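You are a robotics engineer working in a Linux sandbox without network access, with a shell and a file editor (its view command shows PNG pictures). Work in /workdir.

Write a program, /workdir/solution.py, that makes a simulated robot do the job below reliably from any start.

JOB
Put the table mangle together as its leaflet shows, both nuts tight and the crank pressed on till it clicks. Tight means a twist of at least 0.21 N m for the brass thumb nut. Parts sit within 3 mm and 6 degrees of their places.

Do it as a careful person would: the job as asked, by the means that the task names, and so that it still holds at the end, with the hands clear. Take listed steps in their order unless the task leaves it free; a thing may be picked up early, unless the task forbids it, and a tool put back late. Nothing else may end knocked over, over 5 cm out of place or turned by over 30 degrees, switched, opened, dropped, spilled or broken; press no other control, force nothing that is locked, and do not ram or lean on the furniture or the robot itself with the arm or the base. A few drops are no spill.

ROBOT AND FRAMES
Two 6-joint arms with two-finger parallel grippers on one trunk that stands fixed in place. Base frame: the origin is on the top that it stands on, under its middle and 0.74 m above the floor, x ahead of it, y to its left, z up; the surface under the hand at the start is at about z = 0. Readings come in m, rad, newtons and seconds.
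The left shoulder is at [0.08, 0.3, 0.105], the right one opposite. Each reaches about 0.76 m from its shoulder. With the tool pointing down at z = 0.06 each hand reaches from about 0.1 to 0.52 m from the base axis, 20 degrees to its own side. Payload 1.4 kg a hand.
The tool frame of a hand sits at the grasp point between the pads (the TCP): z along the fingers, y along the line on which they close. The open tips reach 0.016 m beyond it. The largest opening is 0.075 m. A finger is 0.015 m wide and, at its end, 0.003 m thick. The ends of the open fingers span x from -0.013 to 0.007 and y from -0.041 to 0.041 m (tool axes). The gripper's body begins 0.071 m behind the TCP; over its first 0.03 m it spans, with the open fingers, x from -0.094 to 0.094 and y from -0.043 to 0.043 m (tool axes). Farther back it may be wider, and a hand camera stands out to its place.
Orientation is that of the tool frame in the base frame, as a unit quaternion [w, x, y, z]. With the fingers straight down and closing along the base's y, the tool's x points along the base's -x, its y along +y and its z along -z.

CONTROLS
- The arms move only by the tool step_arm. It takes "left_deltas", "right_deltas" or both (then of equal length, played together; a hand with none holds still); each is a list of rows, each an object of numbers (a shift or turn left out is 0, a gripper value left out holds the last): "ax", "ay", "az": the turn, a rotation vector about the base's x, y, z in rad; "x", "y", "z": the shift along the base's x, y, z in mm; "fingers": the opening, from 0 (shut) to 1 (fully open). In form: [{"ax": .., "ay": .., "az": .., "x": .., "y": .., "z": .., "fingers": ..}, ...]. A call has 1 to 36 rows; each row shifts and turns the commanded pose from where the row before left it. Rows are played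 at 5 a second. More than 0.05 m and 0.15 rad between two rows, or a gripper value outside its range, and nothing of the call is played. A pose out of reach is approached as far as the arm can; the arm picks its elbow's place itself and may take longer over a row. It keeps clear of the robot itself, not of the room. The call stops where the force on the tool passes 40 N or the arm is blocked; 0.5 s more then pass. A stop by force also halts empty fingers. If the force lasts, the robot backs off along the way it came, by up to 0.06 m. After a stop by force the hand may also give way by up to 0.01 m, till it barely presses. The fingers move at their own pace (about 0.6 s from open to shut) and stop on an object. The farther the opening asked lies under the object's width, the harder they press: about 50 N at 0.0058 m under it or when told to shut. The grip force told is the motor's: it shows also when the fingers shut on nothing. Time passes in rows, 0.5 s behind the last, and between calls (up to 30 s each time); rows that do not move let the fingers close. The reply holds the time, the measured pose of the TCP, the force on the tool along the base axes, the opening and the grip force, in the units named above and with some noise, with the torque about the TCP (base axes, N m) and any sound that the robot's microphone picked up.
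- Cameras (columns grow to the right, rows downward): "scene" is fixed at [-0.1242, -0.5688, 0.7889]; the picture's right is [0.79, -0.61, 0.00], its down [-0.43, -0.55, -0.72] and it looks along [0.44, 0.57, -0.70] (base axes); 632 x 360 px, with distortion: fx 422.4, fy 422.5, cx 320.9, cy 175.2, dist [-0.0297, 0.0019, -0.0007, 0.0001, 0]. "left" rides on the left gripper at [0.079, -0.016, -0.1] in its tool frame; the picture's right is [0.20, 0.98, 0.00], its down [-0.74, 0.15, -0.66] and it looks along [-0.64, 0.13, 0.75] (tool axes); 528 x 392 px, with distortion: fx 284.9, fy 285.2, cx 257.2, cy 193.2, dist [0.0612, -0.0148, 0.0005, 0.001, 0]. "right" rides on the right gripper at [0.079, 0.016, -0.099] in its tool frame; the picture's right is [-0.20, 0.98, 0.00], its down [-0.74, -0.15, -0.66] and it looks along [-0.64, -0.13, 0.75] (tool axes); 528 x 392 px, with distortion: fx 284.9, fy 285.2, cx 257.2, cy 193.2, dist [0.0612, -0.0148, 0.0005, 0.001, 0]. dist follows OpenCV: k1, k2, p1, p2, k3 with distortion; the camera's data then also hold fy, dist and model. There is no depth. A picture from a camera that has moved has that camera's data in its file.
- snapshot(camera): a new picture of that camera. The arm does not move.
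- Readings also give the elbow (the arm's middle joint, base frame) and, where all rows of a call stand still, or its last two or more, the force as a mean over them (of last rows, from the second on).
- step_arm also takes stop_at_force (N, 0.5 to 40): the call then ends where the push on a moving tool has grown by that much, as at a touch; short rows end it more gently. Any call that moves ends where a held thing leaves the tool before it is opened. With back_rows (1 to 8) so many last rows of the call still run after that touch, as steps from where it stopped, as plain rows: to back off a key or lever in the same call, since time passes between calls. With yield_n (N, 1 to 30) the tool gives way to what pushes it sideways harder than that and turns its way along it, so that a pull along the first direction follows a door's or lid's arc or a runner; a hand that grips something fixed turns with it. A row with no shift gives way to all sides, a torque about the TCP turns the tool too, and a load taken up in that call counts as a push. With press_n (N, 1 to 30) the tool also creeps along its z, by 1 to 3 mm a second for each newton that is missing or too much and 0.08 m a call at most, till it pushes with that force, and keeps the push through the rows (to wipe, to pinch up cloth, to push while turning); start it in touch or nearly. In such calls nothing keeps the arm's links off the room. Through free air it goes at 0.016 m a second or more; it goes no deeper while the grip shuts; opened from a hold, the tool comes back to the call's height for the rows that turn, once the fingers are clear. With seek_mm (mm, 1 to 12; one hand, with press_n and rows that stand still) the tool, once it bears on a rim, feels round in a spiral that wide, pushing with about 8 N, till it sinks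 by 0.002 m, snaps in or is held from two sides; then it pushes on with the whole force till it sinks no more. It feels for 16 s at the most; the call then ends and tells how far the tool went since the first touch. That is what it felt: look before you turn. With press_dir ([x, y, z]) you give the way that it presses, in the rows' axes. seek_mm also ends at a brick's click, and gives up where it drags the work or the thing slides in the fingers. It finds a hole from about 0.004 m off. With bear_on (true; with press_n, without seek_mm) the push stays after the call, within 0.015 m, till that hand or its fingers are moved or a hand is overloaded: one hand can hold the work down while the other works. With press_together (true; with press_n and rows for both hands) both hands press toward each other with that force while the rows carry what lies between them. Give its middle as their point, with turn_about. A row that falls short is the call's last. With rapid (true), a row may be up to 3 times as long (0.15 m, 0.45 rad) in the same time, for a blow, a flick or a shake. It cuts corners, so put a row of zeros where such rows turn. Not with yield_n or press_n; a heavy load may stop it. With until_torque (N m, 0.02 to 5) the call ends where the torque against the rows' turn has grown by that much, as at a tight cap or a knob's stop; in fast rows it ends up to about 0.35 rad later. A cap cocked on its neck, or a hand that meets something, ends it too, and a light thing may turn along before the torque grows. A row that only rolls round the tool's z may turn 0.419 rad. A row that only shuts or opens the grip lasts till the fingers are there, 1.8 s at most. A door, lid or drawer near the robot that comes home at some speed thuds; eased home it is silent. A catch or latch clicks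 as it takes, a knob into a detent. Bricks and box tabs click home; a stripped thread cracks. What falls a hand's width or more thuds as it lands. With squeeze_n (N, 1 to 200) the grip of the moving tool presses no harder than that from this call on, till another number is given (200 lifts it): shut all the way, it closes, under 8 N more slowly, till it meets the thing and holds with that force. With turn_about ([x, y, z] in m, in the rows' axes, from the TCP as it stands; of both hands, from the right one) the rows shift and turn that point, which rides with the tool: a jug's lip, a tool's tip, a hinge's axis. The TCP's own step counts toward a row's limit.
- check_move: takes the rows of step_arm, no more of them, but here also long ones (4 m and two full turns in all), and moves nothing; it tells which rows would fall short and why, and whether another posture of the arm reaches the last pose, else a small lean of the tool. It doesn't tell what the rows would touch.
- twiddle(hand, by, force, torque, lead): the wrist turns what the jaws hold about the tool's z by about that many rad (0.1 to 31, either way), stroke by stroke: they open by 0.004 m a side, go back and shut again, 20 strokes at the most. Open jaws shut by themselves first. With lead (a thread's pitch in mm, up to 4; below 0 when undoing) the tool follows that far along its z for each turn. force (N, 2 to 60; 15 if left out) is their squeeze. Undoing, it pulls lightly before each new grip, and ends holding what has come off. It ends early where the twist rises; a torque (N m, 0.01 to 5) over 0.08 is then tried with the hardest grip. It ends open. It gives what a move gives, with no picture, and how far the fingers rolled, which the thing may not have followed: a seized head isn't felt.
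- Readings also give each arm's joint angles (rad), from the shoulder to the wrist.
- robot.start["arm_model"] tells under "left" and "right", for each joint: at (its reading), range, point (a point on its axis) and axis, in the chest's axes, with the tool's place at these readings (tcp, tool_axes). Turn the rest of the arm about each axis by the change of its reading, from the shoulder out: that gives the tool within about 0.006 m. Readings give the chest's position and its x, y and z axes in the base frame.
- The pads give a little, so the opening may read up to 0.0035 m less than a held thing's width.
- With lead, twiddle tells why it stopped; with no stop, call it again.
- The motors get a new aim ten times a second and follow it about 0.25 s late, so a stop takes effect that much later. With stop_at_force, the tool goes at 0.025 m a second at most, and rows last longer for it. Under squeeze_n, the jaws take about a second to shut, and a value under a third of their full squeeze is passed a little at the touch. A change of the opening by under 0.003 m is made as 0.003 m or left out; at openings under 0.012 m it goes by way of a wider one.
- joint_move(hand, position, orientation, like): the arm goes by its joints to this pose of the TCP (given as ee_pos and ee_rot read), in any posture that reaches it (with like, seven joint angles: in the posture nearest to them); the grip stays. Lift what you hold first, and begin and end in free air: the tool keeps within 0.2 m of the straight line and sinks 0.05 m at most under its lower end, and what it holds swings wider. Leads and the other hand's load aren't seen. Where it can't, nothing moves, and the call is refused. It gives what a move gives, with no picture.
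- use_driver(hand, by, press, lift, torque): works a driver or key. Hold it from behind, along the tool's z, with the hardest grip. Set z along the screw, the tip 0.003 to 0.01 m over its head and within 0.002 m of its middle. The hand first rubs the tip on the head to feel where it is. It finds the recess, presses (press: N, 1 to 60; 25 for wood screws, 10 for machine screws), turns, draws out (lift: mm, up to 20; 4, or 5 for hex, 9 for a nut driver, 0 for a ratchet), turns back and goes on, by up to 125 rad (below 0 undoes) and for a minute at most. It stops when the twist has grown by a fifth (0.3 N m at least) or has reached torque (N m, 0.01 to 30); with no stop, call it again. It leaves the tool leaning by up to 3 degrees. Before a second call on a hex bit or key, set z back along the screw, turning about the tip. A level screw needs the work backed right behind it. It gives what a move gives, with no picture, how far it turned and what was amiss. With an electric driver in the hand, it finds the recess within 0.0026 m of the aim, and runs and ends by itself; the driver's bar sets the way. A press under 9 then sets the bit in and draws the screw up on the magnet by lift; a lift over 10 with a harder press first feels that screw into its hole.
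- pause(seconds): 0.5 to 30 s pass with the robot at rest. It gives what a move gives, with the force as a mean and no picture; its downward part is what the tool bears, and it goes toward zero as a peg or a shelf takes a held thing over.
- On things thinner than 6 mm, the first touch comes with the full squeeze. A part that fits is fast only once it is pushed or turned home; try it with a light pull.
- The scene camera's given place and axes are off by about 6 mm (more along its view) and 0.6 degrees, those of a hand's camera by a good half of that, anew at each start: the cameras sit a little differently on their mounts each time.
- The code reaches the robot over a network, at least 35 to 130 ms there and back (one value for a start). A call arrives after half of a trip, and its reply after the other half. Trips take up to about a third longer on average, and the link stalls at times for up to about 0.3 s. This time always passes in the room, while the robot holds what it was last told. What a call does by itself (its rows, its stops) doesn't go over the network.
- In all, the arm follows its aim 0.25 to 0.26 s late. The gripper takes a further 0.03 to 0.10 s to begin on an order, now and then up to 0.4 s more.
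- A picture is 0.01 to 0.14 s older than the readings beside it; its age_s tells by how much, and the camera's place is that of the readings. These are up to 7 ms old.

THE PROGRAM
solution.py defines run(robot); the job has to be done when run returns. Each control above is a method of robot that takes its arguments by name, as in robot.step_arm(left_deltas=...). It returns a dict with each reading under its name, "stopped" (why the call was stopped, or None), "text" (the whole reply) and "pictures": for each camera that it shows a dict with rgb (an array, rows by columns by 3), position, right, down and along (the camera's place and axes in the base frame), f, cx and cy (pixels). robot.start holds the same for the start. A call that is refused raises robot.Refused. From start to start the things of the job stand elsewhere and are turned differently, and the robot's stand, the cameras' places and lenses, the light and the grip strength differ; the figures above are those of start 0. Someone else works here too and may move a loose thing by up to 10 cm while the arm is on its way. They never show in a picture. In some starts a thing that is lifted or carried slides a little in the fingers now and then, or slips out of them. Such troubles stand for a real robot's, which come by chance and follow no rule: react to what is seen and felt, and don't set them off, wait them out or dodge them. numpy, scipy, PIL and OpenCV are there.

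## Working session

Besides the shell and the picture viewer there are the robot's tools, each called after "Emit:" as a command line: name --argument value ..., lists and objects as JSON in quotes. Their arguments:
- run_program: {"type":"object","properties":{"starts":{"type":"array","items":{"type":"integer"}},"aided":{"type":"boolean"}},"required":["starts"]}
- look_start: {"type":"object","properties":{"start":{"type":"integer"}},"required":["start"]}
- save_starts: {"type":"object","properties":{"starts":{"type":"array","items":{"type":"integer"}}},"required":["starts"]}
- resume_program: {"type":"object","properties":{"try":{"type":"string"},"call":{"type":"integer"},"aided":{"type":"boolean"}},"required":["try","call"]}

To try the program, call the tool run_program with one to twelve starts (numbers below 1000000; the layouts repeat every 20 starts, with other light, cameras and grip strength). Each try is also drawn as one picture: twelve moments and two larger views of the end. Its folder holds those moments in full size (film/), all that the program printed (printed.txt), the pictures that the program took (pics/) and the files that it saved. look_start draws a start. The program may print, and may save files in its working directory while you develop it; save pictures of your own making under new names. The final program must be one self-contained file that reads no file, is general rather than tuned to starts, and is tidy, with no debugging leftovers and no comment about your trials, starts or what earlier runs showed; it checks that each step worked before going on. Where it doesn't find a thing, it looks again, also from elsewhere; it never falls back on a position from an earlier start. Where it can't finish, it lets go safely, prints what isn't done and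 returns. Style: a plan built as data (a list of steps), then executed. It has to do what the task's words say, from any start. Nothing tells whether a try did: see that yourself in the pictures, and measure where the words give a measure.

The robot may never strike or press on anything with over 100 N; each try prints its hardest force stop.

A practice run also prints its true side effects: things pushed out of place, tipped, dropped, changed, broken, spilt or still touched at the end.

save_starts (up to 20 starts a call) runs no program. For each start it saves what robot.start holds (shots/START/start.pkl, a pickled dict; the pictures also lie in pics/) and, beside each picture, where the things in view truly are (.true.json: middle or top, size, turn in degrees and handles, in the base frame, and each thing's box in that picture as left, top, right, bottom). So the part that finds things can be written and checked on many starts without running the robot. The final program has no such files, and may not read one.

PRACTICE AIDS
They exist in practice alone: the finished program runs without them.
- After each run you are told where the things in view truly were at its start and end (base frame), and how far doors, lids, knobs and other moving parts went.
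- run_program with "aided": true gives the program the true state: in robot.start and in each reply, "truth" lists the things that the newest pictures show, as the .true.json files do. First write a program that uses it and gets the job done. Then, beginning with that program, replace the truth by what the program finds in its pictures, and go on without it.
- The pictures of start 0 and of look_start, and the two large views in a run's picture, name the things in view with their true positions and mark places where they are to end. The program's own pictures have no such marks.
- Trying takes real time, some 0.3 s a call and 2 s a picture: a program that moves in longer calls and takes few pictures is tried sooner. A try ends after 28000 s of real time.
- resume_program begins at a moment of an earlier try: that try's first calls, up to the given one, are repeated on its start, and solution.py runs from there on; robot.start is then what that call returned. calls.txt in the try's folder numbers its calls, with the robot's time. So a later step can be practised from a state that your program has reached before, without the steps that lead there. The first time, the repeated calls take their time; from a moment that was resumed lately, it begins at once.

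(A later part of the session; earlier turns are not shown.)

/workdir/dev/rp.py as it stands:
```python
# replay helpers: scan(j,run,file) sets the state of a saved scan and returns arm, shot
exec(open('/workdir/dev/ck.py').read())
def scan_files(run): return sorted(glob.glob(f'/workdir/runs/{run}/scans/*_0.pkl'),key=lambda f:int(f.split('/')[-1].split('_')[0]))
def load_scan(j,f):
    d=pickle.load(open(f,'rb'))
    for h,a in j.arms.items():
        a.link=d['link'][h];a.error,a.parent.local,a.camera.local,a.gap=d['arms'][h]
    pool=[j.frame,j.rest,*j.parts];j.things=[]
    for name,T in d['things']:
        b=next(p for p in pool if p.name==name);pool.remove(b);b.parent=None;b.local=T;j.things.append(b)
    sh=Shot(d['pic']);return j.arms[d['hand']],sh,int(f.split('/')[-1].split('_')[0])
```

```bash
cd /workdir && cat src/20_models.py src/90_plan.py src/85_fastening.py
```

```text
# ----------------------------------------------------------------------------
# The mangle. The frame's origin is under its middle, y runs along the rollers
# to the left, x from the front board to the rear one.
# ----------------------------------------------------------------------------

POST_Y, POST_TOP, STUD_X, STUD_TOP, PILLAR_TOP = 124.0, 122.6, 22.5, 182.0, 155.0
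PIN_X, PIN_Y, SHELF_TOP, PIN_TOP = 48.0, 75.0, 66.6, 79.5
BASE_TOP, REST_TOP, CRADLE_X, CRADLE_Z = 14.0, 6.0, 38.0, 32.0
HANDLE = np.array([62.0, -55, 0])
BOTH = (-1, 1)


def frame_solid():
    top, bead = BASE_TOP, 6.5
    a, b = 77.7 - bead, 145.1 - bead
    pieces = [box((-a, a), (-b, b), (0, top), "green", True)]
    for s in BOTH:
        pieces += [Rod((s * a, -b, 8.9), (s * a, b, 8.9), bead, "green", True),
                   Rod((-a, s * b, 8.9), (a, s * b, 8.9), bead, "green", True),
                   box((-14.5, 14.5), (s * 112.3, s * 135.6), (top, 49), "green"),
                   Rod((-s * STUD_X, s * POST_Y, PILLAR_TOP), (-s * STUD_X, s * POST_Y, STUD_TOP), 2.7, "steel")]
        for t in BOTH:
            pillar, pin = np.array([t * STUD_X, s * POST_Y, 0]), np.array([t * PIN_X, s * PIN_Y, 0])
            pieces += [box((t * 14.5, t * 30.5), (s * 112.3, s * 135.6), (top, POST_TOP), "green"),
                       box((t * 6.7, t * 14.5), (s * 112.3, s * 115.4), (49, POST_TOP), "green"),
                       box((t * 6.7, t * 14.5), (s * 132.5, s * 135.6), (49, POST_TOP), "green"),
                       prism([(t * 30.5, top), (t * 56, top), (t * 30.5, 47)], (s * 112.3, s * 135.6), "green"),
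                       Rod(pillar + POST_TOP * Z, pillar + PILLAR_TOP * Z, 6.1, "steel"),
                       box((t * 32.1, t * 71.7), (s * 66.25, s * 83.75), (62.5, SHELF_TOP), "green"),
                       Rod(pin + SHELF_TOP * Z, pin + (PIN_TOP - 2) * Z, 3.7, "steel", True),
                       Rod(pin + (PIN_TOP - 2) * Z, pin + PIN_TOP * Z, 2.9, "steel"),
                       Rod(pin + top * Z, pin + 62.5 * Z, 6.85, "green", True)]
    return Solid(pieces, 3.5)


def notched(plain, open_side, colour):
    """A slide block from its plain face to the face with the shaft's notch."""
    deep = math.copysign(6.3, open_side - plain)
    floor, knee = open_side - deep, open_side - 0.62 * deep
    pieces = [box((-13.5, 13.5), (-7.5, 7.5), (plain, floor), colour)]
    for t in BOTH:
        pieces += [prism([(t * 13.5, floor), (t * 13.5, knee), (t * 4.7, knee), (t * 1.6, floor)], (-7.5, 7.5), colour),
                   prism([(t * 13.5, knee), (t * 13.5, open_side), (t * 6.3, open_side), (t * 4.7, knee)],
                         (-7.5, 7.5), colour)]
    return pieces


def roller_solid(colour, right_end, stub=()):
    return Solid([Rod(-110 * Y, 110 * Y, 22, colour), Rod(110 * Y, 140 * Y, 5.6, "steel"),
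                  Rod(-110 * Y, -right_end * Y, 5.6, "steel"), *stub], 3)


def beam_solid():
    rib = Hull([(x, s * y, z) for x in (-6.8, 6.8) for s in BOTH for y, z in ((84, 10), (45, 32))], "green")
    holes = [bore((-s * STUD_X, s * POST_Y, 10), Z, 3.5) for s in BOTH]
    return Solid([box((-30, 30), (-138, 138), (0, 10), "green"), rib, *holes], 3)


def board_solid():
    holes = [bore((-4, s * PIN_Y, 8), Z, 4.5) for s in BOTH]
    rib = box((13.5, 25), (-60, 60), (8, 22), "wood")
    return Solid([box((-25, 25), (-100, 100), (0, 8), "wood"), rib, *holes], 2.5)


def crank_solid():
    """The origin is the mouth of the bore, which opens toward y; the arm points along x."""
    ys = np.linspace(24, 76.5, 14)
    radii = np.interp((ys[1:] + ys[:-1]) / 2, (24, 40, 56, 68, 76.5), (7.3, 9.8, 11, 10.6, 6))
    handle = [Rod((62, -start, 0), (62, -end, 0), radius, "handle", blended=end < ys[-1])
              for start, end, radius in zip(ys, ys[1:], radii)]
    return Solid([Rod(0 * Y, -24 * Y, 11, "green"), box((0, 68), (-15.2, -24), (-6, 6), "green"),
                  bore(0 * Y, Y, 4.6), *handle], 1.8)


def rest_solid():
    rails = [box((-58.4, 58.4), (s * 119.2, s * 128.7), (6, 26), "wood") for s in BOTH]
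    lugs = [box((x - 3.8, x + 3.8), (s * 119.2, s * 128.7), (26, 36), "wood") for s in BOTH for x in (-49, -27, 27, 49)]
    return Solid([box((-62.7, 62.7), (-165, 165), (5.3, 6), "wood"), *rails, *lugs], 4)


FRAME, REST, BEAM, BOARD, CRANK = frame_solid(), rest_solid(), beam_solid(), board_solid(), crank_solid()
BEARING = Solid(notched(0, 24, "bronze"), 1.3)
BLOCK = Solid([*notched(26.5, 0, "white"), Rod(26.5 * Z, 35.8 * Z, 4.5, "white", True),
               Rod(35.8 * Z, 38 * Z, 3.1, "white")], 1.3)
SPRING = Solid([Rod(0.1 * Z, 25.9 * Z, 8.0, "red")], 1.0, outlined=True)
NUT = Solid([Rod(6 * Z, 16 * Z, 14, "brass"), Rod(0 * Z, 6 * Z, 7, "brass"), bore(16 * Z, Z, 3)], 1.5)
WOOD_ROLLER = roller_solid("wood", 140)
RUBBER_ROLLER = roller_solid("blue", 146, [Rod(-146 * Y, -162 * Y, 4, "steel")])
ROLLER_CORE = Rod(-110 * Y, 110 * Y, 13, "")
LADEN_REST = Solid(REST.pieces + [piece.moved(shift(-CRADLE_X, 0, CRADLE_Z)) for piece in WOOD_ROLLER.pieces], 4)


# ----------------------------------------------------------------------------
# The plan
# ----------------------------------------------------------------------------

ATTEMPTS = 14
MISHAPS = (Trouble, ValueError, LookupError)
RIGHT, LEFT, FRONT, REAR = -1, 1, -1, 1
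Step = namedtuple("Step", "title action arguments", defaults=((),))


def fitting(title, kind, seat):
    return Step("fit the " + title, Assembler.fit, (kind, seat))


def build_plan():
    """The steps in the leaflet's order."""
    nuts, crank = {"right": nut_seat(RIGHT), "left": nut_seat(LEFT)}, crank_seat()
    return [
        Step("fold the arms back", Assembler.fold_arms),
        Step("find the frame", Assembler.find_frame),
        Step("take the measure of the arms", Assembler.calibrate_arms),
        Step("find the parts", Assembler.survey),
        fitting("right bearing", BEARINGS, bearing_seat(RIGHT)),
        fitting("left bearing", BEARINGS, bearing_seat(LEFT)),
        fitting("wooden roller", WOOD_ROLLERS, roller_seat(WOOD_Z)),
        fitting("rubber roller", RUBBER_ROLLERS, roller_seat(RUBBER_Z)),
        fitting("right pressure block", BLOCKS, block_seat(RIGHT)),
        fitting("left pressure block", BLOCKS, block_seat(LEFT)),
        fitting("right spring", SPRINGS, spring_seat(RIGHT)),
        fitting("left spring", SPRINGS, spring_seat(LEFT)),
        fitting("top beam", BEAMS, beam_seat()),
        *[fitting(side + " nut", NUTS, seat) for side, seat in nuts.items()],
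        *[Step(f"tighten the {side} nut", Assembler.tighten, (seat,)) for side, seat in nuts.items()],
        fitting("front feed board", BOARDS, board_seat(FRONT)),
        fitting("rear feed board", BOARDS, board_seat(REAR)),
        fitting("crank", CRANKS, crank),
        Step("press the crank on", Assembler.press_crank, (crank,)),
    ]


def carry_out(assembler, step):
    """Try a step till it has worked; tells whether it did."""
    dropped = None
    for attempt in range(ATTEMPTS):
        assembler.attempt = attempt
        try:
            if dropped is not None:
                assembler.recover(dropped)
            step.action(assembler, *step.arguments)
            return True
        except MISHAPS as trouble:
            print(f"{step.title}: {trouble}")
            dropped = isinstance(trouble, Dropped)
    with suppress(*MISHAPS):
        assembler.recover(dropped)
    return False


def run(robot):
    plan = build_plan()
    assembler = Assembler(robot, [step.arguments[0] for step in plan if step.action is Assembler.fit])
    while plan and carry_out(assembler, plan[0]):
        plan.pop(0)
    carry_out(assembler, Step("take the hands away", Assembler.withdraw))
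    print("Not done: " + "; ".join(step.title for step in plan) if plan else "The mangle is put together.")


# ----------------------------------------------------------------------------
# Screwing nuts down and pressing the crank on
# ----------------------------------------------------------------------------

NUT_PINCH = 14.0
NUT_GAP, LIGHT_SQUEEZE, FIRM_SQUEEZE = 40.0, 12.0, 30.0
TIGHT_TWIST = 0.25
BACKING, HARDEST_PUSH = 12.0, 36.0
BEARING_STEP = 5 * DEG
Stroke = namedtuple("Stroke", "worth arm tool start sweep")


class Assembler(Fitter):
    """Also screws the nuts down and presses the crank on."""

    def best_stroke(self, nut, seat):
        """The longest clockwise sweep that a hand can make round a stud at all the nut's heights, or the next best."""
        bearings = np.arange(0, -2 * math.pi, -BEARING_STEP)
        turns = np.array([turn(Z, bearing) for bearing in bearings])
        axes = [self.frame.placed() @ seat.pose @ shift(z=height) for height in (TIGHT_Z - THREAD_Z, 5)]
        strokes = []
        for arm in self.arms.values():
            space = self.space(arm, (nut,), parked=True)
            for tilt in np.arange(-70, 71, 10) * DEG:
                tool = shift(z=NUT_PINCH) @ turn(Y, math.pi + tilt) @ shift(z=-PAD)
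                joints = np.array([arm.solve(axis @ turns @ tool) for axis in axes])
                good = (arm.room(joints).min(0) > 0.08) & (np.abs(joints[..., 4]).max(0) < 1.15)
                if good.any():
                    good[good] = space.clearance(joints[:, good].reshape(-1, 6), 40).reshape(2, -1).min(0) > 2.5
                for first in np.flatnonzero(good & ~np.roll(good, 1)):
                    sweep = (np.roll(good, -first).argmin() - 1) * BEARING_STEP
                    spare = max(0.0, sweep - 2.6) / 2
                    worth = min(sweep, 2.6) - 0.3 * abs(tilt)
                    strokes.append(Stroke(worth, arm, tool, bearings[first] - spare, sweep - 2 * spare))
        if not strokes:
            raise Trouble("the nut is out of reach")
        return best_first(strokes)[self.attempt // 2 % len(strokes)]

    def on_nut(self, nut, seat, stroke, bearing, lift=0.0):
        height = relative(self.frame, nut)[2, 3] + lift
        return self.frame.placed() @ shift(*seat.pose[:2, 3], height) @ turn(Z, bearing) @ stroke.tool

    def twist(self, arm, nut):
        """The torque against a clockwise turn of the nut, in N m."""
        lever = (arm.placed() - nut.placed())[:3, 3] / 1000
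        return arm.torque[2] + np.cross(lever, arm.force)[2]

    def sweep(self, nut, seat, stroke, start, end, lift, **options):
        tools = [self.on_nut(nut, seat, stroke, bearing, lift) for bearing in spread(start, end, 0.12)[1:]]
        if tools:
            self.play(stroke.arm, stroke.arm.solve(np.array(tools)), **options)

    def tighten(self, seat):
        """Run a nut down its stud stroke by stroke, and turn it firmly till it stands the twist."""
        nut = next(part for part in self.parts if part.seat is seat)
        stroke = self.best_stroke(nut, seat)
        arm, end = stroke.arm, stroke.start - stroke.sweep
        above = {bearing: arm.solve(self.on_nut(nut, seat, stroke, bearing, 30))
                 for bearing in np.linspace(stroke.start, end, 9)}
        way_in = max(above, key=lambda bearing: arm.room(above[bearing]))
        self.park(self.other(arm))
        self.travel(arm, above[way_in], NUT_GAP)
        arm.escape = arm.placed()
        self.look(arm, nut)
        self.straight(arm, self.on_nut(nut, seat, stroke, way_in), 4)
        self.sweep(nut, seat, stroke, way_in, stroke.start, 0)
        free, squeeze, tight = [0.1], LIGHT_SQUEEZE, False
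        for count in range(int(14 * math.pi / stroke.sweep) + 14):
            self.belief.widen(nut, nut.wobble(sigmas((0, 0, 0.4), 0)))
            self.look(arm, nut)
            self.settle(arm, self.on_nut(nut, seat, stroke, stroke.start), 0.8, 3)
            height = relative(self.frame, nut)[2, 3]
            if height < TIGHT_Z + 0.7 or count * stroke.sweep > 13 * math.pi:
                squeeze = min(max(FIRM_SQUEEZE, squeeze + 2), 45)
            self.set_fingers(arm, 0, squeeze_n=squeeze)
            if abs(arm.gap - 27.2) > 2.5:
                raise Trouble("the fingers did not close on the nut as they should")
            marks, twists = np.linspace(stroke.start, end, 3 if squeeze == LIGHT_SQUEEZE else 9), []
            for last, bearing in zip(marks, marks[1:]):
                self.sweep(nut, seat, stroke, last, bearing, -1.5, free=False)
                twists.append(self.twist(arm, nut))
                tight = squeeze > LIGHT_SQUEEZE and twists[-1] > np.median(free) + TIGHT_TWIST
                if tight:
                    break
            self.note('k%d z %.1f sq %d twist %s' % (count, height, squeeze, np.round(twists, 2)), arm, arm.placed())
            free += twists * (squeeze == LIGHT_SQUEEZE)
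            self.set_fingers(arm, NUT_GAP)
            if tight:
                break
            self.sweep(nut, seat, stroke, bearing, stroke.start, 0)
        self.look(arm, nut)
        self.straight(arm, self.on_nut(nut, seat, stroke, bearing, 10))
        self.sweep(nut, seat, stroke, bearing, way_in, 10)
        self.straight(arm, arm.escape)
        arm.escape = None
        if not tight or relative(self.frame, nut)[2, 3] > TIGHT_Z + 2.5:
            raise Trouble("the nut is not down and tight")
        print(f"A nut is down and has stood a twist of {twists[-1] - np.median(free):.2f} N m.")

    def best_poke(self, arm, point, way):
        """The tool's pose for pushing at a point along a way with the shut fingertips."""
        tools = pokes(point, way)
        joints = np.array([arm.solve(shift(*-back * way) @ tools) for back in (8, 30, -12)])
        rows = np.flatnonzero(arm.room(joints).min(0) > 0.12)
        leads = np.array([arm.lead(joints[0, row], 30 * way, FINGERTIP) for row in rows]).reshape(-1, 6)
        costs = np.linalg.norm(leads, axis=1) + (arm.room(joints[0, rows] + leads) < 0.05)
        rows, costs = rows[np.argsort(costs)[:80]], np.sort(costs)[:80]
        clear = self.space(arm, parked=True).clearance(joints[:2, rows].reshape(-1, 6), 0).reshape(2, -1).min(0) > 2.5
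        if not clear.any():
            raise Blocked("no way to push there")
        return tools[rows[clear][0]]

    def touch(self, arm, body, point, way):
        """Set the shut fingertips against a point of a body; returns the tool's pose there."""
        tool = self.best_poke(arm, apply(body.placed(), point), way)
        self.travel(arm, arm.solve(shift(*-30 * way) @ tool), 0)
        arm.escape = arm.placed()
        for back in (14, 6):
            self.look(arm, body)
            tool = shift(*apply(body.placed(), point) - apply(tool, FINGERTIP)) @ tool
            self.settle(arm, shift(*-back * way) @ tool, loose=way)
        self.straight(arm, tool, 2, free=False)
        return tool

    def push(self, arm, tool, way, start, end):
        """Change the force of fingertips that rest on something, in N."""
        joints = arm.solve(tool)
        leads = np.array([arm.lead(joints, force * way, FINGERTIP) for force in np.linspace(start, end, 5)[1:]])
        self.play(arm, [joints] * len(leads), free=False, leads=leads)

    def press_crank(self, seat):
        """Press the crank on till it clicks, while the other hand holds the frame against the push."""
        crank, way = next(part for part in self.parts if part.seat is seat), self.frame.placed()[:3, 1]
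        left, right, backing = self.arms["left"], self.arms["right"], None
        if self.clicks:
            return
        self.park(right)
        with suppress(Blocked):
            backing = self.touch(left, self.frame, (-20, 135.6, 90), -way)
        if backing is None:
            self.park(left)
        tool = aim = self.touch(right, crank, -24 * Y, way)
        if backing is not None:
            self.push(left, backing, -way, 0, BACKING)
            self.note('back', left, backing)
        for force in spread(0, HARDEST_PUSH, 4)[1:]:
            self.push(right, aim, way, force - 4, force)
            self.note('push %d' % force, right, tool)
            off = apply(right.placed() - tool, FINGERTIP)
            if self.clicks or off @ way > 14:
                break
            aim = shift(*-0.7 * (off - (off @ way) * way)) @ aim
        self.push(right, tool, way, force, 0)
        if backing is not None:
            self.push(left, backing, -way, BACKING, 0)
        self.recover(False)
        self.belief.widen(self.frame, self.frame.straying())
        self.belief.widen(crank, crank.wobble(seated_doubt(seat)))
        self.look(right, crank)
        self.save_rel('pressed', crank)
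        if not self.clicks:
            raise Trouble("the crank has not clicked")
```

```bash
cd /workdir && cat dev/y8.py; echo ------; cat dev/y9.py; echo ------; cat dev/harness.py; echo -----; cat dev/main.py; echo ----; cat dev/y7.py
```

```text
# margins of the overhead verdicts for a kind
exec(open('/workdir/dev/rp.py').read())
import re,ast
Off.noted=lambda *a:None;Off.picture=Finder.picture;Off.tried=lambda *a:None;Off.matched=lambda *a:None
name=sys.argv[2];K={'nut':NUTS,'pressure block':BLOCKS}[name];cases=[]
def up(T):
    a=np.degrees(np.arccos(np.clip(T[2,2],-1,1)));return '%.0f'%a if K is NUTS else upname(T)
for f in sorted(glob.glob('/workdir/runs/02[6-9]*/log.txt')+glob.glob('/workdir/runs/03*/log.txt')):
    run=f.split('/')[-2]
    for l in open(f):
        m=re.match(r"\s*AGREED (\[[^\]]*\]) %s [\d.]+s \['\[([^\]]*)\]"%name,l)
        if m: cases.append((run,ast.literal_eval(m.group(1)),np.array(m.group(2).split(),float)))
os.makedirs('/tmp/'+name[:3],exist_ok=True)
for k,(run,trio,c) in list(enumerate(cases))[:48][int(sys.argv[1])::2]:
    try: j=ck(run,int(glob.glob(f'/workdir/runs/{run}/ck_*.pkl')[0].split('_')[-1][:-4]))
    except Exception as e: continue
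    pics=[]
    for n in trio:
        arm,sh,_=load_scan(j,f'/workdir/runs/{run}/scans/{n}_0.pkl');sh.n=n;pics.append(j.picture(arm,sh))
    near=lambda p:np.linalg.norm(p-c,axis=-1)<50
    tried=sorted([try_all_round(pics,K,s.pose) for p in pics for s in best_first(j.candidates(p,K,near,[],True))[:5]],key=lambda t:-t[0])
    if not tried: print(k,'none');continue
    best=tried[0][1];out=[];keep=[]
    for sup,T in tried:
        if all(apart(K.nearest(T,U),U)[1]>0.7 for U in keep): keep.append(T);out.append('%.2f %s b%.0f%s'%(sup,up(T),bottom(K,T),'!'*j.clashes(K,T)))
    print(k,' | '.join(out[:3]),flush=True);ims=[]
    for p in pics:
        seen=apply(inverse(p.camera)@best,K.middle);u=p.shot.project(seen);w=max(int(60*285/seen[2]),10)
        upv=p.shot.project(seen+p.camera[2,:3])-u;M=cv2.getRotationMatrix2D(tuple(map(float,u)),np.degrees(math.atan2(upv[0],-upv[1])),88/w);M[:,2]+=44-u
        im=cv2.warpAffine(np.clip(p.shot.rgb,0,255).astype(np.uint8),M,(88,88),flags=cv2.INTER_CUBIC)[:,:,::-1];ims.append((255*(im/255)**.75).astype(np.uint8))
    im=np.hstack(ims).copy();cv2.putText(im,'%d %s'%(k,up(best)),(2,12),0,.45,(0,255,255));cv2.imwrite(f'/tmp/{name[:3]}/im{k}.png',im)
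------
import glob,cv2,sys,numpy as np
fs=sorted(glob.glob(f'/tmp/{sys.argv[1]}/im*.png'),key=lambda f:int(f.split('im')[-1][:-4]));ims=[cv2.copyMakeBorder(cv2.imread(f),0,4,0,8,0) for f in fs]
while len(ims)%5: ims.append(0*ims[0])
cv2.imwrite('/tmp/a.png',np.vstack([np.hstack(ims[i:i+5]) for i in range(0,len(ims),5)]))
------

# ---- development harness ----
import pickle,os,time,json,glob,traceback,types
np.set_printoptions(precision=2,suppress=True,linewidth=170)
LOG=open('log.txt','w')
def log(*a): print(*a,file=LOG,flush=True)
exec(open('/workdir/dev/truth.py').read())
class Counted:
    def __init__(s,robot,n=0): s.robot,s.n,s.start,s.Refused,s.clock,s.last=robot,n,robot.start,robot.Refused,0,None
    def __getattr__(s,name):
        def f(**kw):
            if s.__dict__.get('inject'):
                rows=[v for k,v in kw.items() if k.endswith('deltas')][0];rows[-3]['fingers']=s.inject;s.inject=None
            r=getattr(s.robot,name)(**kw);s.n+=1;s.clock=r.get('clock',s.clock);s.last=r
            extra=[l for l in r['text'].split('\n') if not l.startswith(('left_','right_','clock','chest','taken','left joints','right joints'))]
            if extra and name!='check_move': log('   #%d t%.0f'%(s.n,s.clock),'SAYS',extra)
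            return r
        return f
def short(T): v=as_motion(T);return '%s %s'%(np.round(v[:3],1),np.round(v[3:]/DEG,1))
class Dev:
    def note(s,tag,arm,tool):
        a=arm.placed();log('  #%d t%.0f'%(s.robot.n,s.robot.clock),tag,arm.name,'off',np.round(a[:3,3]-tool[:3,3],1),np.round(Rotation.from_matrix(a[:3,:3]@tool[:3,:3].T).as_rotvec()/DEG,1),'F',arm.force,'gap %.1f W %.2f'%(arm.gap,arm.weight))
    def save_rel(s,tag,part): log('  REL',tag,part.name,short(relative(s.frame,part)))
    def pick(s,part,hold):
        super().pick(part,hold);s.fresh=True
    def nudge(s,part):
        log('  NUDGE',part.name,short(part.placed()));super().nudge(part)
    def put_down(s,arm,hold):
        log('  PUT',arm.load.name,short(hold.pose),'lean %.0f'%(apart(hold.pose,hold.pose@hold.grasp.tool@arm.load.local)[1]/DEG));super().put_down(arm,hold)
    def play(s,arm,path,*a,**k):
        if arm.load is not None and s.__dict__.get('fresh') and arm.escape is None:
            s.fresh=False
            if len(path)>6 and DROPS.get(s.__dict__.get('step'),0)>RNG.uniform():
                DROPS[s.step]*=.2;n=min(int(RNG.integers(5,13)),len(path)-1);s.robot.inject=min(1,(arm.gap+14)/75);super().play(arm,path[:n],free=False)
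                log('  INJECTED',arm.load.name,short(arm.load.placed()));s.set_fingers(arm,0);raise Dropped('injected')
        super().play(arm,path,*a,**k);q=np.atleast_2d(path)[-1];T=link_poses(arm.parent.local,q)[-1]
        log('      play #%d'%s.robot.n,arm.name[0],len(np.atleast_2d(path)),'off',np.round(arm.placed()[:3,3]-T[:3,3],1),'dq',(arm.joints-q)/DEG,'push',arm.push.astype(int),'c',arm.bias/DEG,'w',arm.band/DEG,'F',arm.force,'W %.2f'%arm.weight)
        with open('stiff.txt','a') as f: print(arm.name,*solve_joints(arm_base(arm.name),arm.aim),*arm.motors(s.robot.last),*arm.force,*arm.torque,file=f)
    def set_fingers(s,arm,gap,**k):
        n=s.robot.n;super().set_fingers(arm,gap,**k);log('      fingers #%d'%s.robot.n,arm.name[0],'to %.0f: %.1f'%(gap,arm.gap),k,s.robot.last[arm.name+'_grip_force'],'LATE'*(s.robot.n>n+1))
    def snapshot(s,arm):
        shot=super().snapshot(arm);shot.n=s.robot.n;shot.pic=s.robot.last['pictures'][arm.name];shot.pic['gains']=np.median(arm.gains,0);return shot
    def noted(s,arm,shot,body,before,fit):
        if fit.count:
            log('    #%d'%shot.n,arm.name[0],body.name,'sup %.2f n %d'%(fit.support,fit.count),'fit',short(motion(fit.values)),'d %.0f'%np.linalg.norm(before[:3,3]))
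            os.makedirs('fits',exist_ok=True)
            sid=lambda so:([k for k,v in globals().items() if v is so]+[float(2*so.pieces[0].corners[0,1]+1.6) if isinstance(so.pieces[0],Hull) else 0])[0]
            pickle.dump(dict(solid=sid(body.solid),before=before,pose=before@motion(fit.values),others=[(sid(so),T) for so,T in s.in_sight(arm,body)],sup=fit.support,camera=arm.camera.placed(),hand=arm.name),open('fits/%d_%s.pkl'%(shot.n,body.name.split()[-1]),'wb'))
            if not os.path.exists('fits/%d.pic'%shot.n): pickle.dump(shot.pic,open('fits/%d.pic'%shot.n,'wb'))
    def report(s):
        log('   laundry',[z.corners[:12].mean(0) for z in s.soft_zones])
        for t in s.things: log('   thing',t.name,short(relative(s.frame,t)) if getattr(t,'seat',None) else short(t.placed()))
        for a in s.arms.values(): log('   arm',a.name,a.error[:6]/DEG,short(inverse(arm_base(a.name))@a.parent.local),'mount',short(inverse(camera_mount(a.name))@a.camera.local))
    def save(s,tag):
        names={id(v):k for k,v in globals().items() if isinstance(v,(Solid,Kind,type)) and (not isinstance(v,type) or v.__module__==Arm.__module__ or v in(Attitude,Grasp,Hold,Errand))};names.update({id(st.arguments[-1]):k for k,st in enumerate(PLAN) if st.arguments})
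        class P(pickle.Pickler):
            def persistent_id(p,o): return 'robot' if o is s.robot else names.get(id(o))
        with open('ck_%s.pkl'%tag,'wb') as f: P(f).dump((s.robot.n,s.__dict__))
        log('CHECKPOINT',tag,'call',s.robot.n,'t %.0f'%s.robot.clock)
    def restore(s,path):
        class U(pickle.Unpickler):
            def persistent_load(u,k): return s.robot if k=='robot' else PLAN[k].arguments[-1] if isinstance(k,int) else globals()[k]
        n,d=U(open(path,'rb')).load();s.__dict__.update(d);s.robot.n=n
        for p in [s.frame,*s.parts]: p.__dict__.setdefault('upset',False)
        m=len(Ground.xs)-len(s.unseen);pad=lambda a:np.pad(a,((m,0),(0,0)),'edge')
        s.unseen=pad(s.unseen);s.leads={k:pad(v) for k,v in s.leads.items()};s.ground.bare=pad(s.ground.bare);s.ground.room=pad(s.ground.room)
        for a in s.arms.values(): a.__dict__.setdefault('gains',[])
        s.__dict__.setdefault('soft_zones',[]);s.uneven=[u[:2] for u in s.uneven];s.attempt=0;s.finds=s.finds if isinstance(s.finds,dict) else {}
    def from_truth(s,start):
        F,parts=layout(start);s.zones=[leaflet_zone(F)];s.soft_zones=[laundry_zone([Shot(s.robot.start['pictures']['scene'],1.0)])];s.suppose(s.frame,None,F,sigmas((1,1,.05),(.02,.02,.7)));s.things=[s.frame]
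        for k,T in parts:
            p=[p for p in s.parts if p.kind is k and p not in s.things][0];s.suppose(p,None,T,sigmas((2,2,1),(.3,.3,2)));s.things.append(p)
        a,b=[t.local for t in s.things[1:] if t.kind.axis[1]];R=a.copy();R[:3,3]=(a[:3,3]+b[:3,3])/2*(1,1,0);s.rest.local=R;s.things.append(s.rest)
    def strayed(s,body,fit): log('    STRAYED',body.name,'%.2f'%fit.support,short(motion(fit.values)))
    def matched(s,kind,rest,pose,full,contrast):
        if full>.4: log('       match',kind.name,rest,short(pose),'full %.2f contrast %.2f'%(full,contrast))
    def tried(s,kind,pose,support,bonus): log('       tried',kind.name,short(pose),'sup %.2f bonus %.2f'%(support,bonus))
    def picture(s,arm,shot,*a):
        if hasattr(shot,'n') and not os.path.exists('scans/%d_0.pkl'%shot.n):
            os.makedirs('scans',exist_ok=True)
            pickle.dump(dict(pic=shot.pic,hand=arm.name,camera=arm.camera.placed(),link={h:a.link for h,a in s.arms.items()},arms={h:(a.error,a.parent.local,a.camera.local,a.gap) for h,a in s.arms.items()},things=[(t.name,t.placed()) for t in s.things if t not in a]),open('scans/%d_0.pkl'%shot.n,'wb'))
        return super().picture(arm,shot,*a)
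    def sightings(s,pic,*a):
        t=time.process_time();r=super().sightings(pic,*a)
        log('   SIGHT #%d'%getattr(pic.shot,'n',0),'%.1fs'%(time.process_time()-t),[(x.kind.name,'%.2f'%x.worth,tuple(int(v) for v in x.pose[:3,3])) for x in r]);return r
    def agreed_poses(s,pics,part,*a):
        t=time.process_time();r=super().agreed_poses(pics,part,*a)
        log('   AGREED',[getattr(p.shot,'n',0) for p in pics],part.name,'%.1fs'%(time.process_time()-t),[short(x) for x in r]);return r
    def against_truth(s,start):
        F,parts=layout(start);G=min((s.frame.placed(),s.frame.placed()@turn(Z,math.pi)),key=lambda T:apart(T,F)[1]);out=['frame %.0f/%.1f'%(apart(G,F)[0],apart(G,F)[1]/DEG)]
        for p in s.parts:
            if p not in s.things: out.append('MISSING '+p.name);continue
            if p.seat: continue
            P=F@inverse(G)@p.placed();e=[apart(P,p.kind.nearest(T,P)) for k,T in parts if k is p.kind]
            d,a=min(e) if e else (0,0);log('   TRUTH',p.name,'%.1f %.1f'%(d,a/DEG),short(P))
            if d>6 or a>8*DEG: out.append('%s %.0f/%.0f'%(p.name,d,a/DEG))
        return out
PLAN=build_plan();PARTS=[st.arguments[0] for st in PLAN if st.action is Assembler.fit]
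def start_number(): return int(os.getcwd().split('start')[-1].split('_')[0])
def _planned(s,cost,grasps,stops,count,poses,pick,place):
    tilt=lambda h:'held' if h.pose is None else '%.0f/%.2f'%(np.degrees(np.arccos(-(h.pose@h.grasp.tool)[2,2])),h.arm.room(h.joints).min())
    s.last_plan='%.1f %s %s w%.0f pick %s seat %s'%(cost,''.join('LR'[g//count] if k%2==0 else '~'*int(g!=grasps[k-1]) for k,g in enumerate(grasps)),[tuple(int(v) for v in poses[k][:3,3]) for k in stops],place.grasp.width,tilt(pick),tilt(place));s.last_place=place;log('  PLAN',s.last_plan)
Dev.planned=_planned

def upname(T):
    u=T[2,:3];k=np.abs(u).argmax();return '%s%s(%.0f)'%('+-'[int(u[k]<0)] if k==2 else '+','xyz'[k],np.degrees(np.arccos(min(1,abs(u[k])))))
def _scored(s,picture,pose,scores):
    w=unit(picture.camera[:3,3]-pose[:3,3]);log('   NOTCH #%d'%picture.shot.n,upname(pose),scores,'face %.2f up %.2f d %.0f'%(abs(w@pose[:3,1]),w[2],np.linalg.norm(picture.camera[:3,3]-pose[:3,3])))
    pickle.dump(pose,open('scans/%d_notch.pkl'%picture.shot.n,'wb'))
Dev.scored=_scored
-----
class J(Dev,Assembler): pass
def run(robot):
    j=J(Counted(robot),PARTS) if not RESUME else J.__new__(J);first=0
    if RESUME: j.robot=Counted(robot);j.restore(RESUME[0]);first=RESUME[1];PATCH(j)
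    import builtins
    def say(*a): log('TROUBLE #%d'%j.robot.n,*a,'\n',traceback.format_exc(limit=-3))
    globals()['print']=lambda *a,**k:builtins.print(*a,**k) if k else say(*a)
    try:
        for k,step in enumerate(PLAN[:LAST]):
            if k<first: continue
            j.step=k;log('STEP',k,step.title,'#%d t%.0f'%(j.robot.n,j.robot.clock))
            if not carry_out(j,step): builtins.print('FAILED',step.title);break
            j.save(str(k+1))
            if k==3: r=j.against_truth(start_number());log(r)
        else: builtins.print('DONE')
        carry_out(j,Step('withdraw',Assembler.withdraw))
    except Exception: log(traceback.format_exc());builtins.print('CRASH',traceback.format_exc(limit=-1))
    j.report()
DROPS={};RNG=np.random.default_rng(start_number());RESUME=None;LAST=99
def PATCH(j): pass
----
__name__='x';exec(open('/workdir/dev/y6.py').read())
def fitted(p,T,mm,deg,enough):
    fit=best_fit(p.shot,BEARING,inverse(p.camera)@T,Part(BEARINGS).wobble(sigmas(mm,deg)),p.others,enough);B=T@motion(fit.values)
    return credit(p,BEARINGS,B,fit),B,fit
def notch(p,T):
    e=visible_edges(p.shot,BEARING,inverse(p.camera)@T,p.others);pl,pk=edge_profiles(p.shot,e,5);t,w=pick_peaks(pl,pk,np.zeros(len(pl)),0.9)
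    m=np.hypot(e.points[:,0],e.points[:,2]-24)<7;return (w*(np.abs(t)<1.1))[m].sum()/(m.sum()+3)
for k,(run,cur) in list(enumerate(checks('037')))[int(sys.argv[1])::2]:
    pics,pose=load_check(run,cur);Q=quarters(pose);A=np.zeros(4);N=np.zeros(4);t=time.time()
    for p in pics[:2]:
        r=[fitted(p,T,6,3,.7) for T in Q];b=int(np.argmax([x[0] for x in r]));move=r[b][1]@inverse(Q[b])
        r=[fitted(p,move@T,1.5,2,.7) for T in Q];A+=[x[0] for x in r];N+=[notch(p,x[1]) for x in r]
    f=lambda s:'%d %.2f/%.2f'%(s.argmax(),s.max()/2,np.diff(np.sort(s))[-1])
    print(k,'old',f(cur[1][1]),' recentred',f(A),' notch',f(N),' %.1fs'%(time.time()-t),flush=True)
```

```bash
cd /workdir && cat src/65_grasping.py; sed -n 150,240p src/70_robot.py
```

```text
# ----------------------------------------------------------------------------
# Kinds of parts, their seats in the frame, and the choice of grasps
# ----------------------------------------------------------------------------

PAD = 8.0
LIFT = 40.0
OPENING, NARROW = 15.0, 6.0
LEAN = 16 * DEG
FINGERTIP = np.array([4.0, 0, 13.5])
UNFIT = 99.0

# The pads close along `line` on `width`, at the distance `back` before `centre` as the tool comes. In a pinch
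# that `swivels` the part can turn between the pads.
Pinch = namedtuple("Pinch", "centre line width cost back swivels", defaults=(0.0, 0.0, False))
Grasp = namedtuple("Grasp", "tool centre width cost swivels")
Hold = namedtuple("Hold", "cost arm grasp pose joints gap attitude", defaults=(None, None, None, None, 0))


class Kind:
    """A sort of part: its shape, the turns that leave it alike, how it can lie and where it can be pinched."""

    def __init__(self, name, solid, colour, pinches, ups=(Z,), axis=Z, order=1, flips=False, squeeze=25.0, weight=0.2):
        self.name, self.solid, self.colour, self.squeeze, self.weight = name, solid, colour, squeeze, weight
        self.axis, self.order, self.middle = axis, order, solid.surface.mean(0)
        self.size = solid.extents.max()
        self.ends = [np.eye(4), shift(*self.middle) @ turn(X, math.pi) @ shift(*-self.middle)][:1 + flips]
        self.alike = np.array([end @ turn(axis, 2 * math.pi * k / order) for end in self.ends for k in range(order)])
        self.load = thinned(solid.surface, max(5.0, self.size / 24))
        self.rests = [self.resting(unit(up)) for up in ups]
        self.grasps = [grasp for pinch in pinches for grasp in self.grasps_for(pinch)]
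        self.tools = np.array([grasp.tool for grasp in self.grasps])

    def resting(self, up):
        """The pose in which the part lies on the origin with one of its directions pointing up."""
        pose = turn(unit(np.cross(up, Z)) if abs(up[2]) < 1 else X, math.acos(up[2])) @ shift(*-self.middle)
        return shift(z=-apply(pose, self.solid.surface)[:, 2].min()) @ pose

    def headings(self, rest, step):
        """The turns about the vertical that give unlike poses of a lying part."""
        upright = abs((rest[:3, :3] @ self.axis)[2]) > 0.99
        return np.arange(0, 360 / (self.order if upright else 1), step) * DEG

    def tilt_step(self, pinch):
        return 5 if pinch.swivels else 15 if self.axis[1] else 7.5 if self.size < 100 else 5

    def grasps_for(self, pinch):
        balls, ahead = hand_balls("left", pinch.width + 8), across(pinch.line)[0]
        for side in BOTH:
            level = shift(*pinch.centre)
            level[:3, :3] = np.array([np.cross(side * pinch.line, ahead), side * pinch.line, ahead]).T
            for tilt in np.arange(0, 360, self.tilt_step(pinch)) * DEG:
                tool = level @ turn(Y, tilt) @ shift(z=-PAD - pinch.back)
                if (self.solid.distance(apply(tool, balls[:, :3])) - balls[:, 3]).min() > 2:
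                    yield Grasp(tool, pinch.centre, pinch.width, pinch.cost, pinch.swivels)

    @cached_property
    def leans(self):
        """The cost of letting a part go as if it had another grasp of the same pinch, so that it tips flat."""
        pinches = np.array([[*grasp.centre, *grasp.tool[:3, 1]] for grasp in self.grasps])
        angles = cdist(self.tools[:, :3, 2], self.tools[:, :3, 2])
        slight = angles < (LEAN if self.size < 50 else 0.01)
        return np.where((cdist(pinches, pinches) < 0.01) & slight, 5 * angles, UNFIT)

    def nearest(self, pose, like):
        """Of the poses that are as good as `pose`, the one that is nearest to `like`."""
        pose = min(pose @ self.alike, key=lambda other: apart(other, like)[1])
        if self.order > 2:
            u, v = across(self.axis)
            seen = pose[:3, :3].T @ like[:3, :3]
            return pose @ turn(self.axis, math.atan2(v @ seen @ u - u @ seen @ v, u @ seen @ u + v @ seen @ v))
        return pose


def roller_kind(name, solid, colour, weight):
    return Kind(name, solid, colour, [Pinch((0, 0, 0), X, 44)], axis=Y, order=24, squeeze=200, weight=weight)


def slider_kind(name, solid, colour, top, middle, ups, weight):
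    pinches = [Pinch((0, 0, top), Y, 15), Pinch((0, 0, middle), Y, 15, 0.25, 6), Pinch((0, 0, middle), X, 27, 0.25, 6)]
    return Kind(name, solid, colour, pinches, ups, order=2, weight=weight)


FRAMES = Kind("frame", FRAME, "green", [], order=2)
LADEN_RESTS = Kind("roller rest", LADEN_REST, "wood", [])
BEARINGS = slider_kind("bearing", BEARING, "metal", 20.5, 11, (Z, Y, X, -Z), 0.6)
BLOCKS = slider_kind("pressure block", BLOCK, "cream", 24, 16, (Z, Y, X), 0.2)
SPRINGS = Kind("spring", SPRING, "red", [Pinch((0, 0, 17), Y, 16.3), Pinch((0, 0, 14), Y, 16.3, 0.2, 5)], (Z, X),
               order=24, flips=True)
NUTS = Kind("nut", NUT, "metal", [Pinch((0, 0, 14.5), Y, 28), Pinch((0, 0, 11), Y, 28, 0.25, 3),
                                  Pinch((0, 0, 7), Y, 28, 0.3), Pinch((0, 0, 8), Y, 28, 0.5, 4)],
            (Z, -Z, X, (0.65, 0, 0.76)), order=24)
WOOD_ROLLERS = roller_kind("wooden roller", WOOD_ROLLER, "wood", 4.0)
RUBBER_ROLLERS = roller_kind("rubber roller", RUBBER_ROLLER, "blue", 5.5)
BEAMS = Kind("top beam", BEAM, "green", [Pinch((0, y, z), X, width, cost + abs(y) / 150) for y in (-20, 0, 20)
                                         for z, width, cost in ((21, 13.6, 0), (10.5, 60, 0.05))],
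             order=2, squeeze=200, weight=4.0)
BOARDS = Kind("feed board", BOARD, "wood", [Pinch((19.25, y, z), X, 11.5, abs(y) / 300 + (z - 20) / 30)
                                            for y in (-50, -25, 0, 25, 50) for z in (20, 24)], squeeze=200, weight=0.7)
CRANKS = Kind("crank", CRANK, "green", [Pinch(HANDLE, X, 22, 0, 1, True), Pinch((0, -7, 0), X, 22, 0.1, 1),
                                        Pinch((32, -19.6, 0), Y, 8.8, 0.1, 1)],
              (Z, -Z, (-15.2, -57, 0)), squeeze=200, weight=0.8)
ROLLERS = (WOOD_ROLLERS, RUBBER_ROLLERS)


class Part(Body):
    """One of the mangle's parts: loose on the table, in a hand or in a seat of the frame."""

    def __init__(self, kind):
        super().__init__(kind.name, kind.solid, np.eye(4))
        self.kind, self.seat, self.setbacks = kind, None, np.zeros((2, len(kind.grasps)))
        self.tries, self.in_the_open, self.upset = 0, False, False

    @property
    def middle(self):
        return apply(self.placed(), self.kind.middle)

    def wobble(self, sigma):
        """The covariance of errors along and about the parent's axes, turning about the pads or the middle."""
        back = inverse(self.local)
        pivot = apply(back, PAD * Z) if isinstance(self.parent, Arm) else self.kind.middle
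        carry = np.kron(np.eye(2), back[:3, :3])
        carry[:3, 3:] = np.cross(pivot, back[:3, :3].T).T
        return carry @ np.diag(sigma ** 2) @ carry.T

    def straying(self):
        """The covariance of a move that the part may have made unnoticed."""
        if isinstance(self.parent, Arm):
            return self.wobble(sigmas((4, 0.3, 4), (0.6, 9, 0.6)))
        if self.seat is not None:
            return self.wobble(sigmas(1 + 5 * np.abs(self.seat.out), (3, 3, 1)))
        return self.wobble(sigmas((5, 5, 0.05), (0.02, 0.02, min(10.0, 400 / self.kind.size))))


# A seat is a pose in the frame. The part goes in against `out`, in one of the `attitudes`. Along that way it
# waits at `hover`, meets the frame at `entry`, is safely in from `enough` on and is let go at `release`.
@dataclass(eq=False)
class Seat:
    pose: np.ndarray
    attitudes: list
    out: np.ndarray
    hover: float
    entry: float
    enough: float
    release: float
    play: float


# A way of holding a part as it goes in, and the shifts that the hand has to make once it is in.
Attitude = namedtuple("Attitude", "pose cost onward", defaults=((),))

BEARING_Z, WOOD_Z, RUBBER_Z, BLOCK_Z, THREAD_Z, TIGHT_Z = 34.0, 58.0, 102.0, 102.0, 171.5, 165.0


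def seat_at(pose, heights, leans=(0,), lean_axis=Y, play=1.1):
    attitudes = [Attitude(pose @ turn(unit(lean_axis), lean * DEG), 0.05 * abs(lean)) for lean in leans]
    return Seat(pose, attitudes, Z, *np.array(heights) - pose[2, 3], play)


def bearing_seat(side):
    return seat_at(shift(0, side * POST_Y, BEARING_Z), POST_TOP + np.array([40, 0, -4, -8]))


def roller_seat(z):
    return seat_at(shift(z=z), (STUD_TOP + 25, POST_TOP + 22, z + 4, z), play=2.0)


def block_seat(side):
    return seat_at(shift(0, side * POST_Y, BLOCK_Z), POST_TOP + np.array([40, 0, -5, -11]))


def spring_seat(side):
    return seat_at(shift(0, side * POST_Y, BLOCK_Z + 26.5), BLOCK_Z + np.array([62, 38, 33, 27.5]))


def nut_seat(side):
    return seat_at(shift(-side * STUD_X, side * POST_Y, THREAD_Z), STUD_TOP + np.array([12, 0, -3, -6]), play=0.6)


def board_seat(side):
    pose = turn(Z, (1 - side) * math.pi / 2) @ shift(PIN_X + 4, 0, SHELF_TOP)
    return seat_at(pose, PIN_TOP + np.array([13, 1, -4, -9]), (0, 2, 4, 6, 8))


def beam_seat():
    return seat_at(shift(z=PILLAR_TOP), STUD_TOP + np.array([8, 0, -3, -24]), range(0, -13, -2), (-STUD_X, POST_Y, 0))


def crank_seat():
    """The crank goes on with its arm about level, and is then let down by its handle till it hangs."""
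    hanging, attitudes = shift(0, -146, RUBBER_Z) @ turn(Y, math.pi / 2), []
    for angle in np.array([-105, -90, -75, -60, 60, 75, 90, 105]) * DEG:
        arc = [apply(hanging @ turn(Y, part * angle), HANDLE) for part in np.linspace(1, 0, 5)]
        attitudes.append(Attitude(hanging @ turn(Y, angle), 0.3 * abs(abs(angle) - math.pi / 2), arc[1:] - arc[0]))
    return Seat(hanging, attitudes, -Y, 30, 16, 8, 2, 0.8)


def strain(joints, room, tools):
    """The cost of a posture that is near the joints' limits or has the tool far from upright."""
    leaning = np.arccos(np.clip(-tools[..., 2, 2], -1, 1))
    cost = 1.2 * np.clip(1 - room / 0.22, 0, 1) ** 2 + 0.15 * leaning ** 2 + 0.03 * np.abs(joints[..., 4:]).sum(-1)
    return np.where(room > 0.045, cost + 0.3, UNFIT)


def raised(arm, tools, height):
    """Tool poses lifted by a height; close to the arm's foot they also draw back, to keep clear of it."""
    span = np.linalg.norm((tools - arm.parent.local)[..., :2, 3], axis=-1, keepdims=True)
    lifted = shift(z=height) @ tools
    lifted[..., :2, 3] -= height * np.clip((170 - span) / 60, 0, 1) * tools[..., :2, 2]
    return lifted


def holds(space, kind, grasps, pose, way, floor=0.0, opening=OPENING):
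    """For each of some grasps, by their numbers, the best hold on a part; way(tool) lists the poses to go through."""
    arm, poses, numbers = space.arm, pose @ kind.alike, list(grasps)
    tools = poses[:, None] @ np.array([grasp.tool for grasp in grasps.values()]).reshape(-1, 4, 4)
    joints = arm.solve(np.array(way(tools)))
    costs = strain(joints[0], arm.room(joints).min(0), tools)
    costs[np.abs(np.nan_to_num(joints[0] - joints[-1])).max(-1) > 1.0] = UNFIT
    found = {}
    for column in np.flatnonzero((costs < UNFIT).any(0)):
        grasp = grasps[numbers[column]]
        rows = [row for row in np.argsort(costs[:, column])[:12] if costs[row, column] < UNFIT]
        gap = min(grasp.width + opening, FULL_GAP)
        postures = joints[:, rows, column].reshape(-1, 6)
        clear = space.clearance(postures, gap, floor=floor).reshape(len(joints), -1).min(0)
        total = np.where(clear > 0.3, costs[rows, column] + 0.4 * np.clip(1 - clear / 4, 0, 1) ** 2 + grasp.cost, UNFIT)
        if total.min() < UNFIT:
            row = rows[total.argmin()]
            found[numbers[column]] = Hold(total.min(), arm, grasp, poses[row], joints[:, row, column], gap)
    return found


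def bottom(kind, pose):
    return apply(pose, kind.solid.surface)[:, 2].min()


def lifting_holds(space, kind, grasps, pose, height=0.0, opening=OPENING):
    """The holds for taking up or putting down a part that lies in a pose, or that is held at a height over it."""
    return holds(space, kind, grasps, shift(z=height) @ pose, lambda tools: [tools, raised(space.arm, tools, LIFT)],
                 bottom(kind, pose), opening)


def seating_holds(space, kind, grasps, frame, seat):
    found = {}
    for attitude, (pose, cost, onward) in enumerate(seat.attitudes):
        steps = [seat.release * seat.out, *onward, seat.entry * seat.out, seat.hover * seat.out] @ frame[:3, :3].T
        suited = {index: grasp for index, grasp in grasps.items() if grasp.swivels or not len(onward)}
        best = holds(space, kind, suited, frame @ pose, lambda tools: [shift(*step) @ tools for step in steps],
                     opening=NARROW)
        for index, hold in best.items():
            if index not in found or hold.cost + cost < found[index].cost:
                found[index] = hold._replace(cost=hold.cost + cost, attitude=attitude)
    return found


def pokes(point, way):
    """Poses of the tool that have its shut fingertips at a point, pointing more or less along a way."""
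    level = shift(*point)
    level[:3, :3] = np.array([*across(way), way]).T
    spins = np.array([turn(Z, angle) for angle in np.arange(0, 360, 20) * DEG])
    leans = np.array([turn(X, angle) for angle in np.arange(5, 56, 10) * DEG])
    return (level @ spins[:, None, None] @ leans[:, None] @ spins @ shift(*-FINGERTIP)).reshape(-1, 4, 4)


def hold_costs(kind, found):
    return np.array([found[index].cost if index in found else UNFIT for index in range(len(kind.grasps))])


def rough_costs(arm, kind, rest, spots):
    """For a part lying at each spot: the cost of each grasp, going by the arm's joints and the table alone."""
    costs = np.full((len(spots), len(kind.grasps)), UNFIT)
    for index, grasp in enumerate(kind.grasps):
        tools, balls = rest @ kind.alike @ grasp.tool, hand_balls(arm.name, grasp.width + OPENING)
        tools = tools[(apply(tools, balls[:, :3])[..., 2] - balls[:, 3]).min(1) > 0.3]
        if len(tools):
            tools = spots[:, None] @ tools
            joints = arm.solve(np.array([tools, raised(arm, tools, LIFT)]))
            costs[:, index] = strain(joints[0], arm.room(joints).min(0), tools).min(1) + grasp.cost
    return costs


def cheapest_chain(first, between, last, leans, most=4):
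    """From costs by grasp: the cheapest resting places, and in turn the grasps for taking up and for letting go."""
    reach, trail, best = first, [], (UNFIT, [], [])
    for _ in range(most + 1):
        total = reach + last
        if total.min() < best[0]:
            grasps, places = [total.argmin()], []
            for taken_with, put_with, taken_at in trail[::-1]:
                places.insert(0, taken_at[grasps[0]])
                grasps[:0] = taken_with[put_with[places[0]]], put_with[places[0]]
            best = total.min(), grasps, places
        if not len(between):
            break
        held = reach[:, None] + leans
        down = held.min(0) + between
        up = down.min(1)[:, None] + between
        trail.append((held.argmin(0), down.argmin(1), up.argmin(0)))
        reach = up.min(0)
    return best
        noise = np.diag(np.square([0.2] * 3 + list(rough * 1.3 / spans)))
        noise[:3, :3] += np.outer(line, line) * (rough / np.median(extents)) ** 2
        prior = slope @ self.belief.covariance @ slope.T + noise + np.diag(np.square([0.4] * 3 + list(0.4 / spans)))
        least, fair = (FRAME_FIT, 0.48) if body is self.frame else (GOOD_FIT, 0.58)
        others = self.in_sight(arm, body)
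        fit = best_fit(shot, body.solid, pose, prior, others, least + 0.1)
        if body is not arm and fit.support < fair and fit.count >= FEW_EDGES:
            wide = best_fit(shot, body.solid, pose, prior + body.straying(), others, fair + 0.1)
            more = wide.support * wide.count > max(20, 1.25 * fit.support * fit.count)
            if more and wide.support > max(fit.support + 0.15, 0.5):
                fit, prior = wide, prior + body.straying()
                self.belief.widen(body, body.straying())
                self.strayed(body, wide)
        self.noted(arm, shot, body, pose, fit)
        if fit.support < least or fit.count < FEW_EDGES:
            return False
        soften = np.linalg.inv(np.eye(6) + 0.5 * fit.information @ noise)
        evidence = (fit.information + np.linalg.inv(prior)) @ fit.values
        self.belief.learn(slope, 0.5 * soften @ fit.information, 0.5 * soften @ evidence)
        return True

    def look(self, arm, *bodies):
        """Take a picture and measure the frame and the bodies in it; tells whether all of these were there."""
        shot = self.snapshot(arm)
        if self.frame not in bodies:
            self.measure(arm, shot, self.frame)
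        return all([self.measure(arm, shot, body) for body in bodies])

    def take_view(self, arm, joints, points, worth, hiding, coming=()):
        """Go to the best of some postures for seeing points; worth(rows, eyes, shown) rates some of them."""
        cameras, other = link_poses(arm.parent.local, joints)[-1] @ arm.camera.local, self.other(arm)
        backs = np.linalg.inv(cameras)
        seen = apply(backs, points)
        shown = unhidden(arm.name, seen)

        def ranked(rows):
            effort = 0.05 * np.abs(joints[rows] - arm.joints).sum(1)
            return rows[np.argsort(effort - worth(rows, cameras[rows, :3, 3], shown[rows]))]

        solids = [(thing.solid, thing.placed()) for thing in (*hiding, other)] + [(WRIST, other.placed())]
        space, order, clear = self.space(arm, coming=coming), ranked(np.arange(len(joints))), []
        for first in range(0, len(order), 80):
            batch = order[first:first + 80]
            clear += list(batch[space.clearance(joints[batch], FULL_GAP, floor=CLUTTER) > 18][:7])
            if len(clear) > 50:
                break
        for k in clear:
            shown[k] &= unblocked([(solid, backs[k] @ pose) for solid, pose in solids], seen[k])
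        for k in ranked(np.array(clear, int))[:6]:
            with suppress(Blocked):
                self.travel(arm, joints[k], FULL_GAP, space)
                return True
        return False

    def view(self, arm, body, unlike=(), coming=(), aspect=None):
        """Take the camera to where it learns most about a body, in a new posture; `aspect` rates the ways to it."""
        pose, marks = body.placed(), body.solid.marks
        doubt, middle = self.belief.doubt(None if body is self.frame else self.frame, body), apply(pose, marks.mean(0))
        joints = viewpoints(arm, middle, (160, 210, 270, 340))
        novelty = np.zeros(len(joints))
        if len(unlike):
            novelty = np.linalg.norm((joints[:, None] - unlike) * (1.5, 1, 1, 1, 1, 0.5), axis=2).min(1).clip(0, 1.4)

        def worth(rows, eyes, shown):
            suits = aspect(unit(eyes - middle)) + shown.mean(1) if aspect else 0
            return (2 * sharpness(doubt, marks, apply(inverse(pose), eyes), shown) + 0.8 * novelty[rows]
                    + 2 * shown.mean(1) + 6 * suits)

        hiding = [thing for thing in self.things if thing is not body]
        return self.take_view(arm, joints, apply(pose, marks), worth, hiding, coming)

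    def inspect(self, arm, body, unlike=()):
        """Look at a body from a good place; tells whether it was there."""
        return self.view(arm, body, unlike) and self.look(arm, body)

    def calibrate_camera(self, arm):
        """Find how the camera sits on its mount from the fingers in its pictures."""
        for gap in (25, 50, FULL_GAP):
            self.set_fingers(arm, gap)
            self.measure(arm, self.snapshot(arm), arm)

    def calibrate_arms(self):
        """Find each arm's errors from the frame, seen with the wrist in unlike postures."""
        for arm in self.arms.values():
            self.park(self.other(arm))
            taken, good = [arm.joints], 0
            while good < 5:
                good += self.inspect(arm, self.frame, taken)
                taken.append(arm.joints)
                if len(taken) > 12:
                    raise Trouble("the frame cannot be made out")
```

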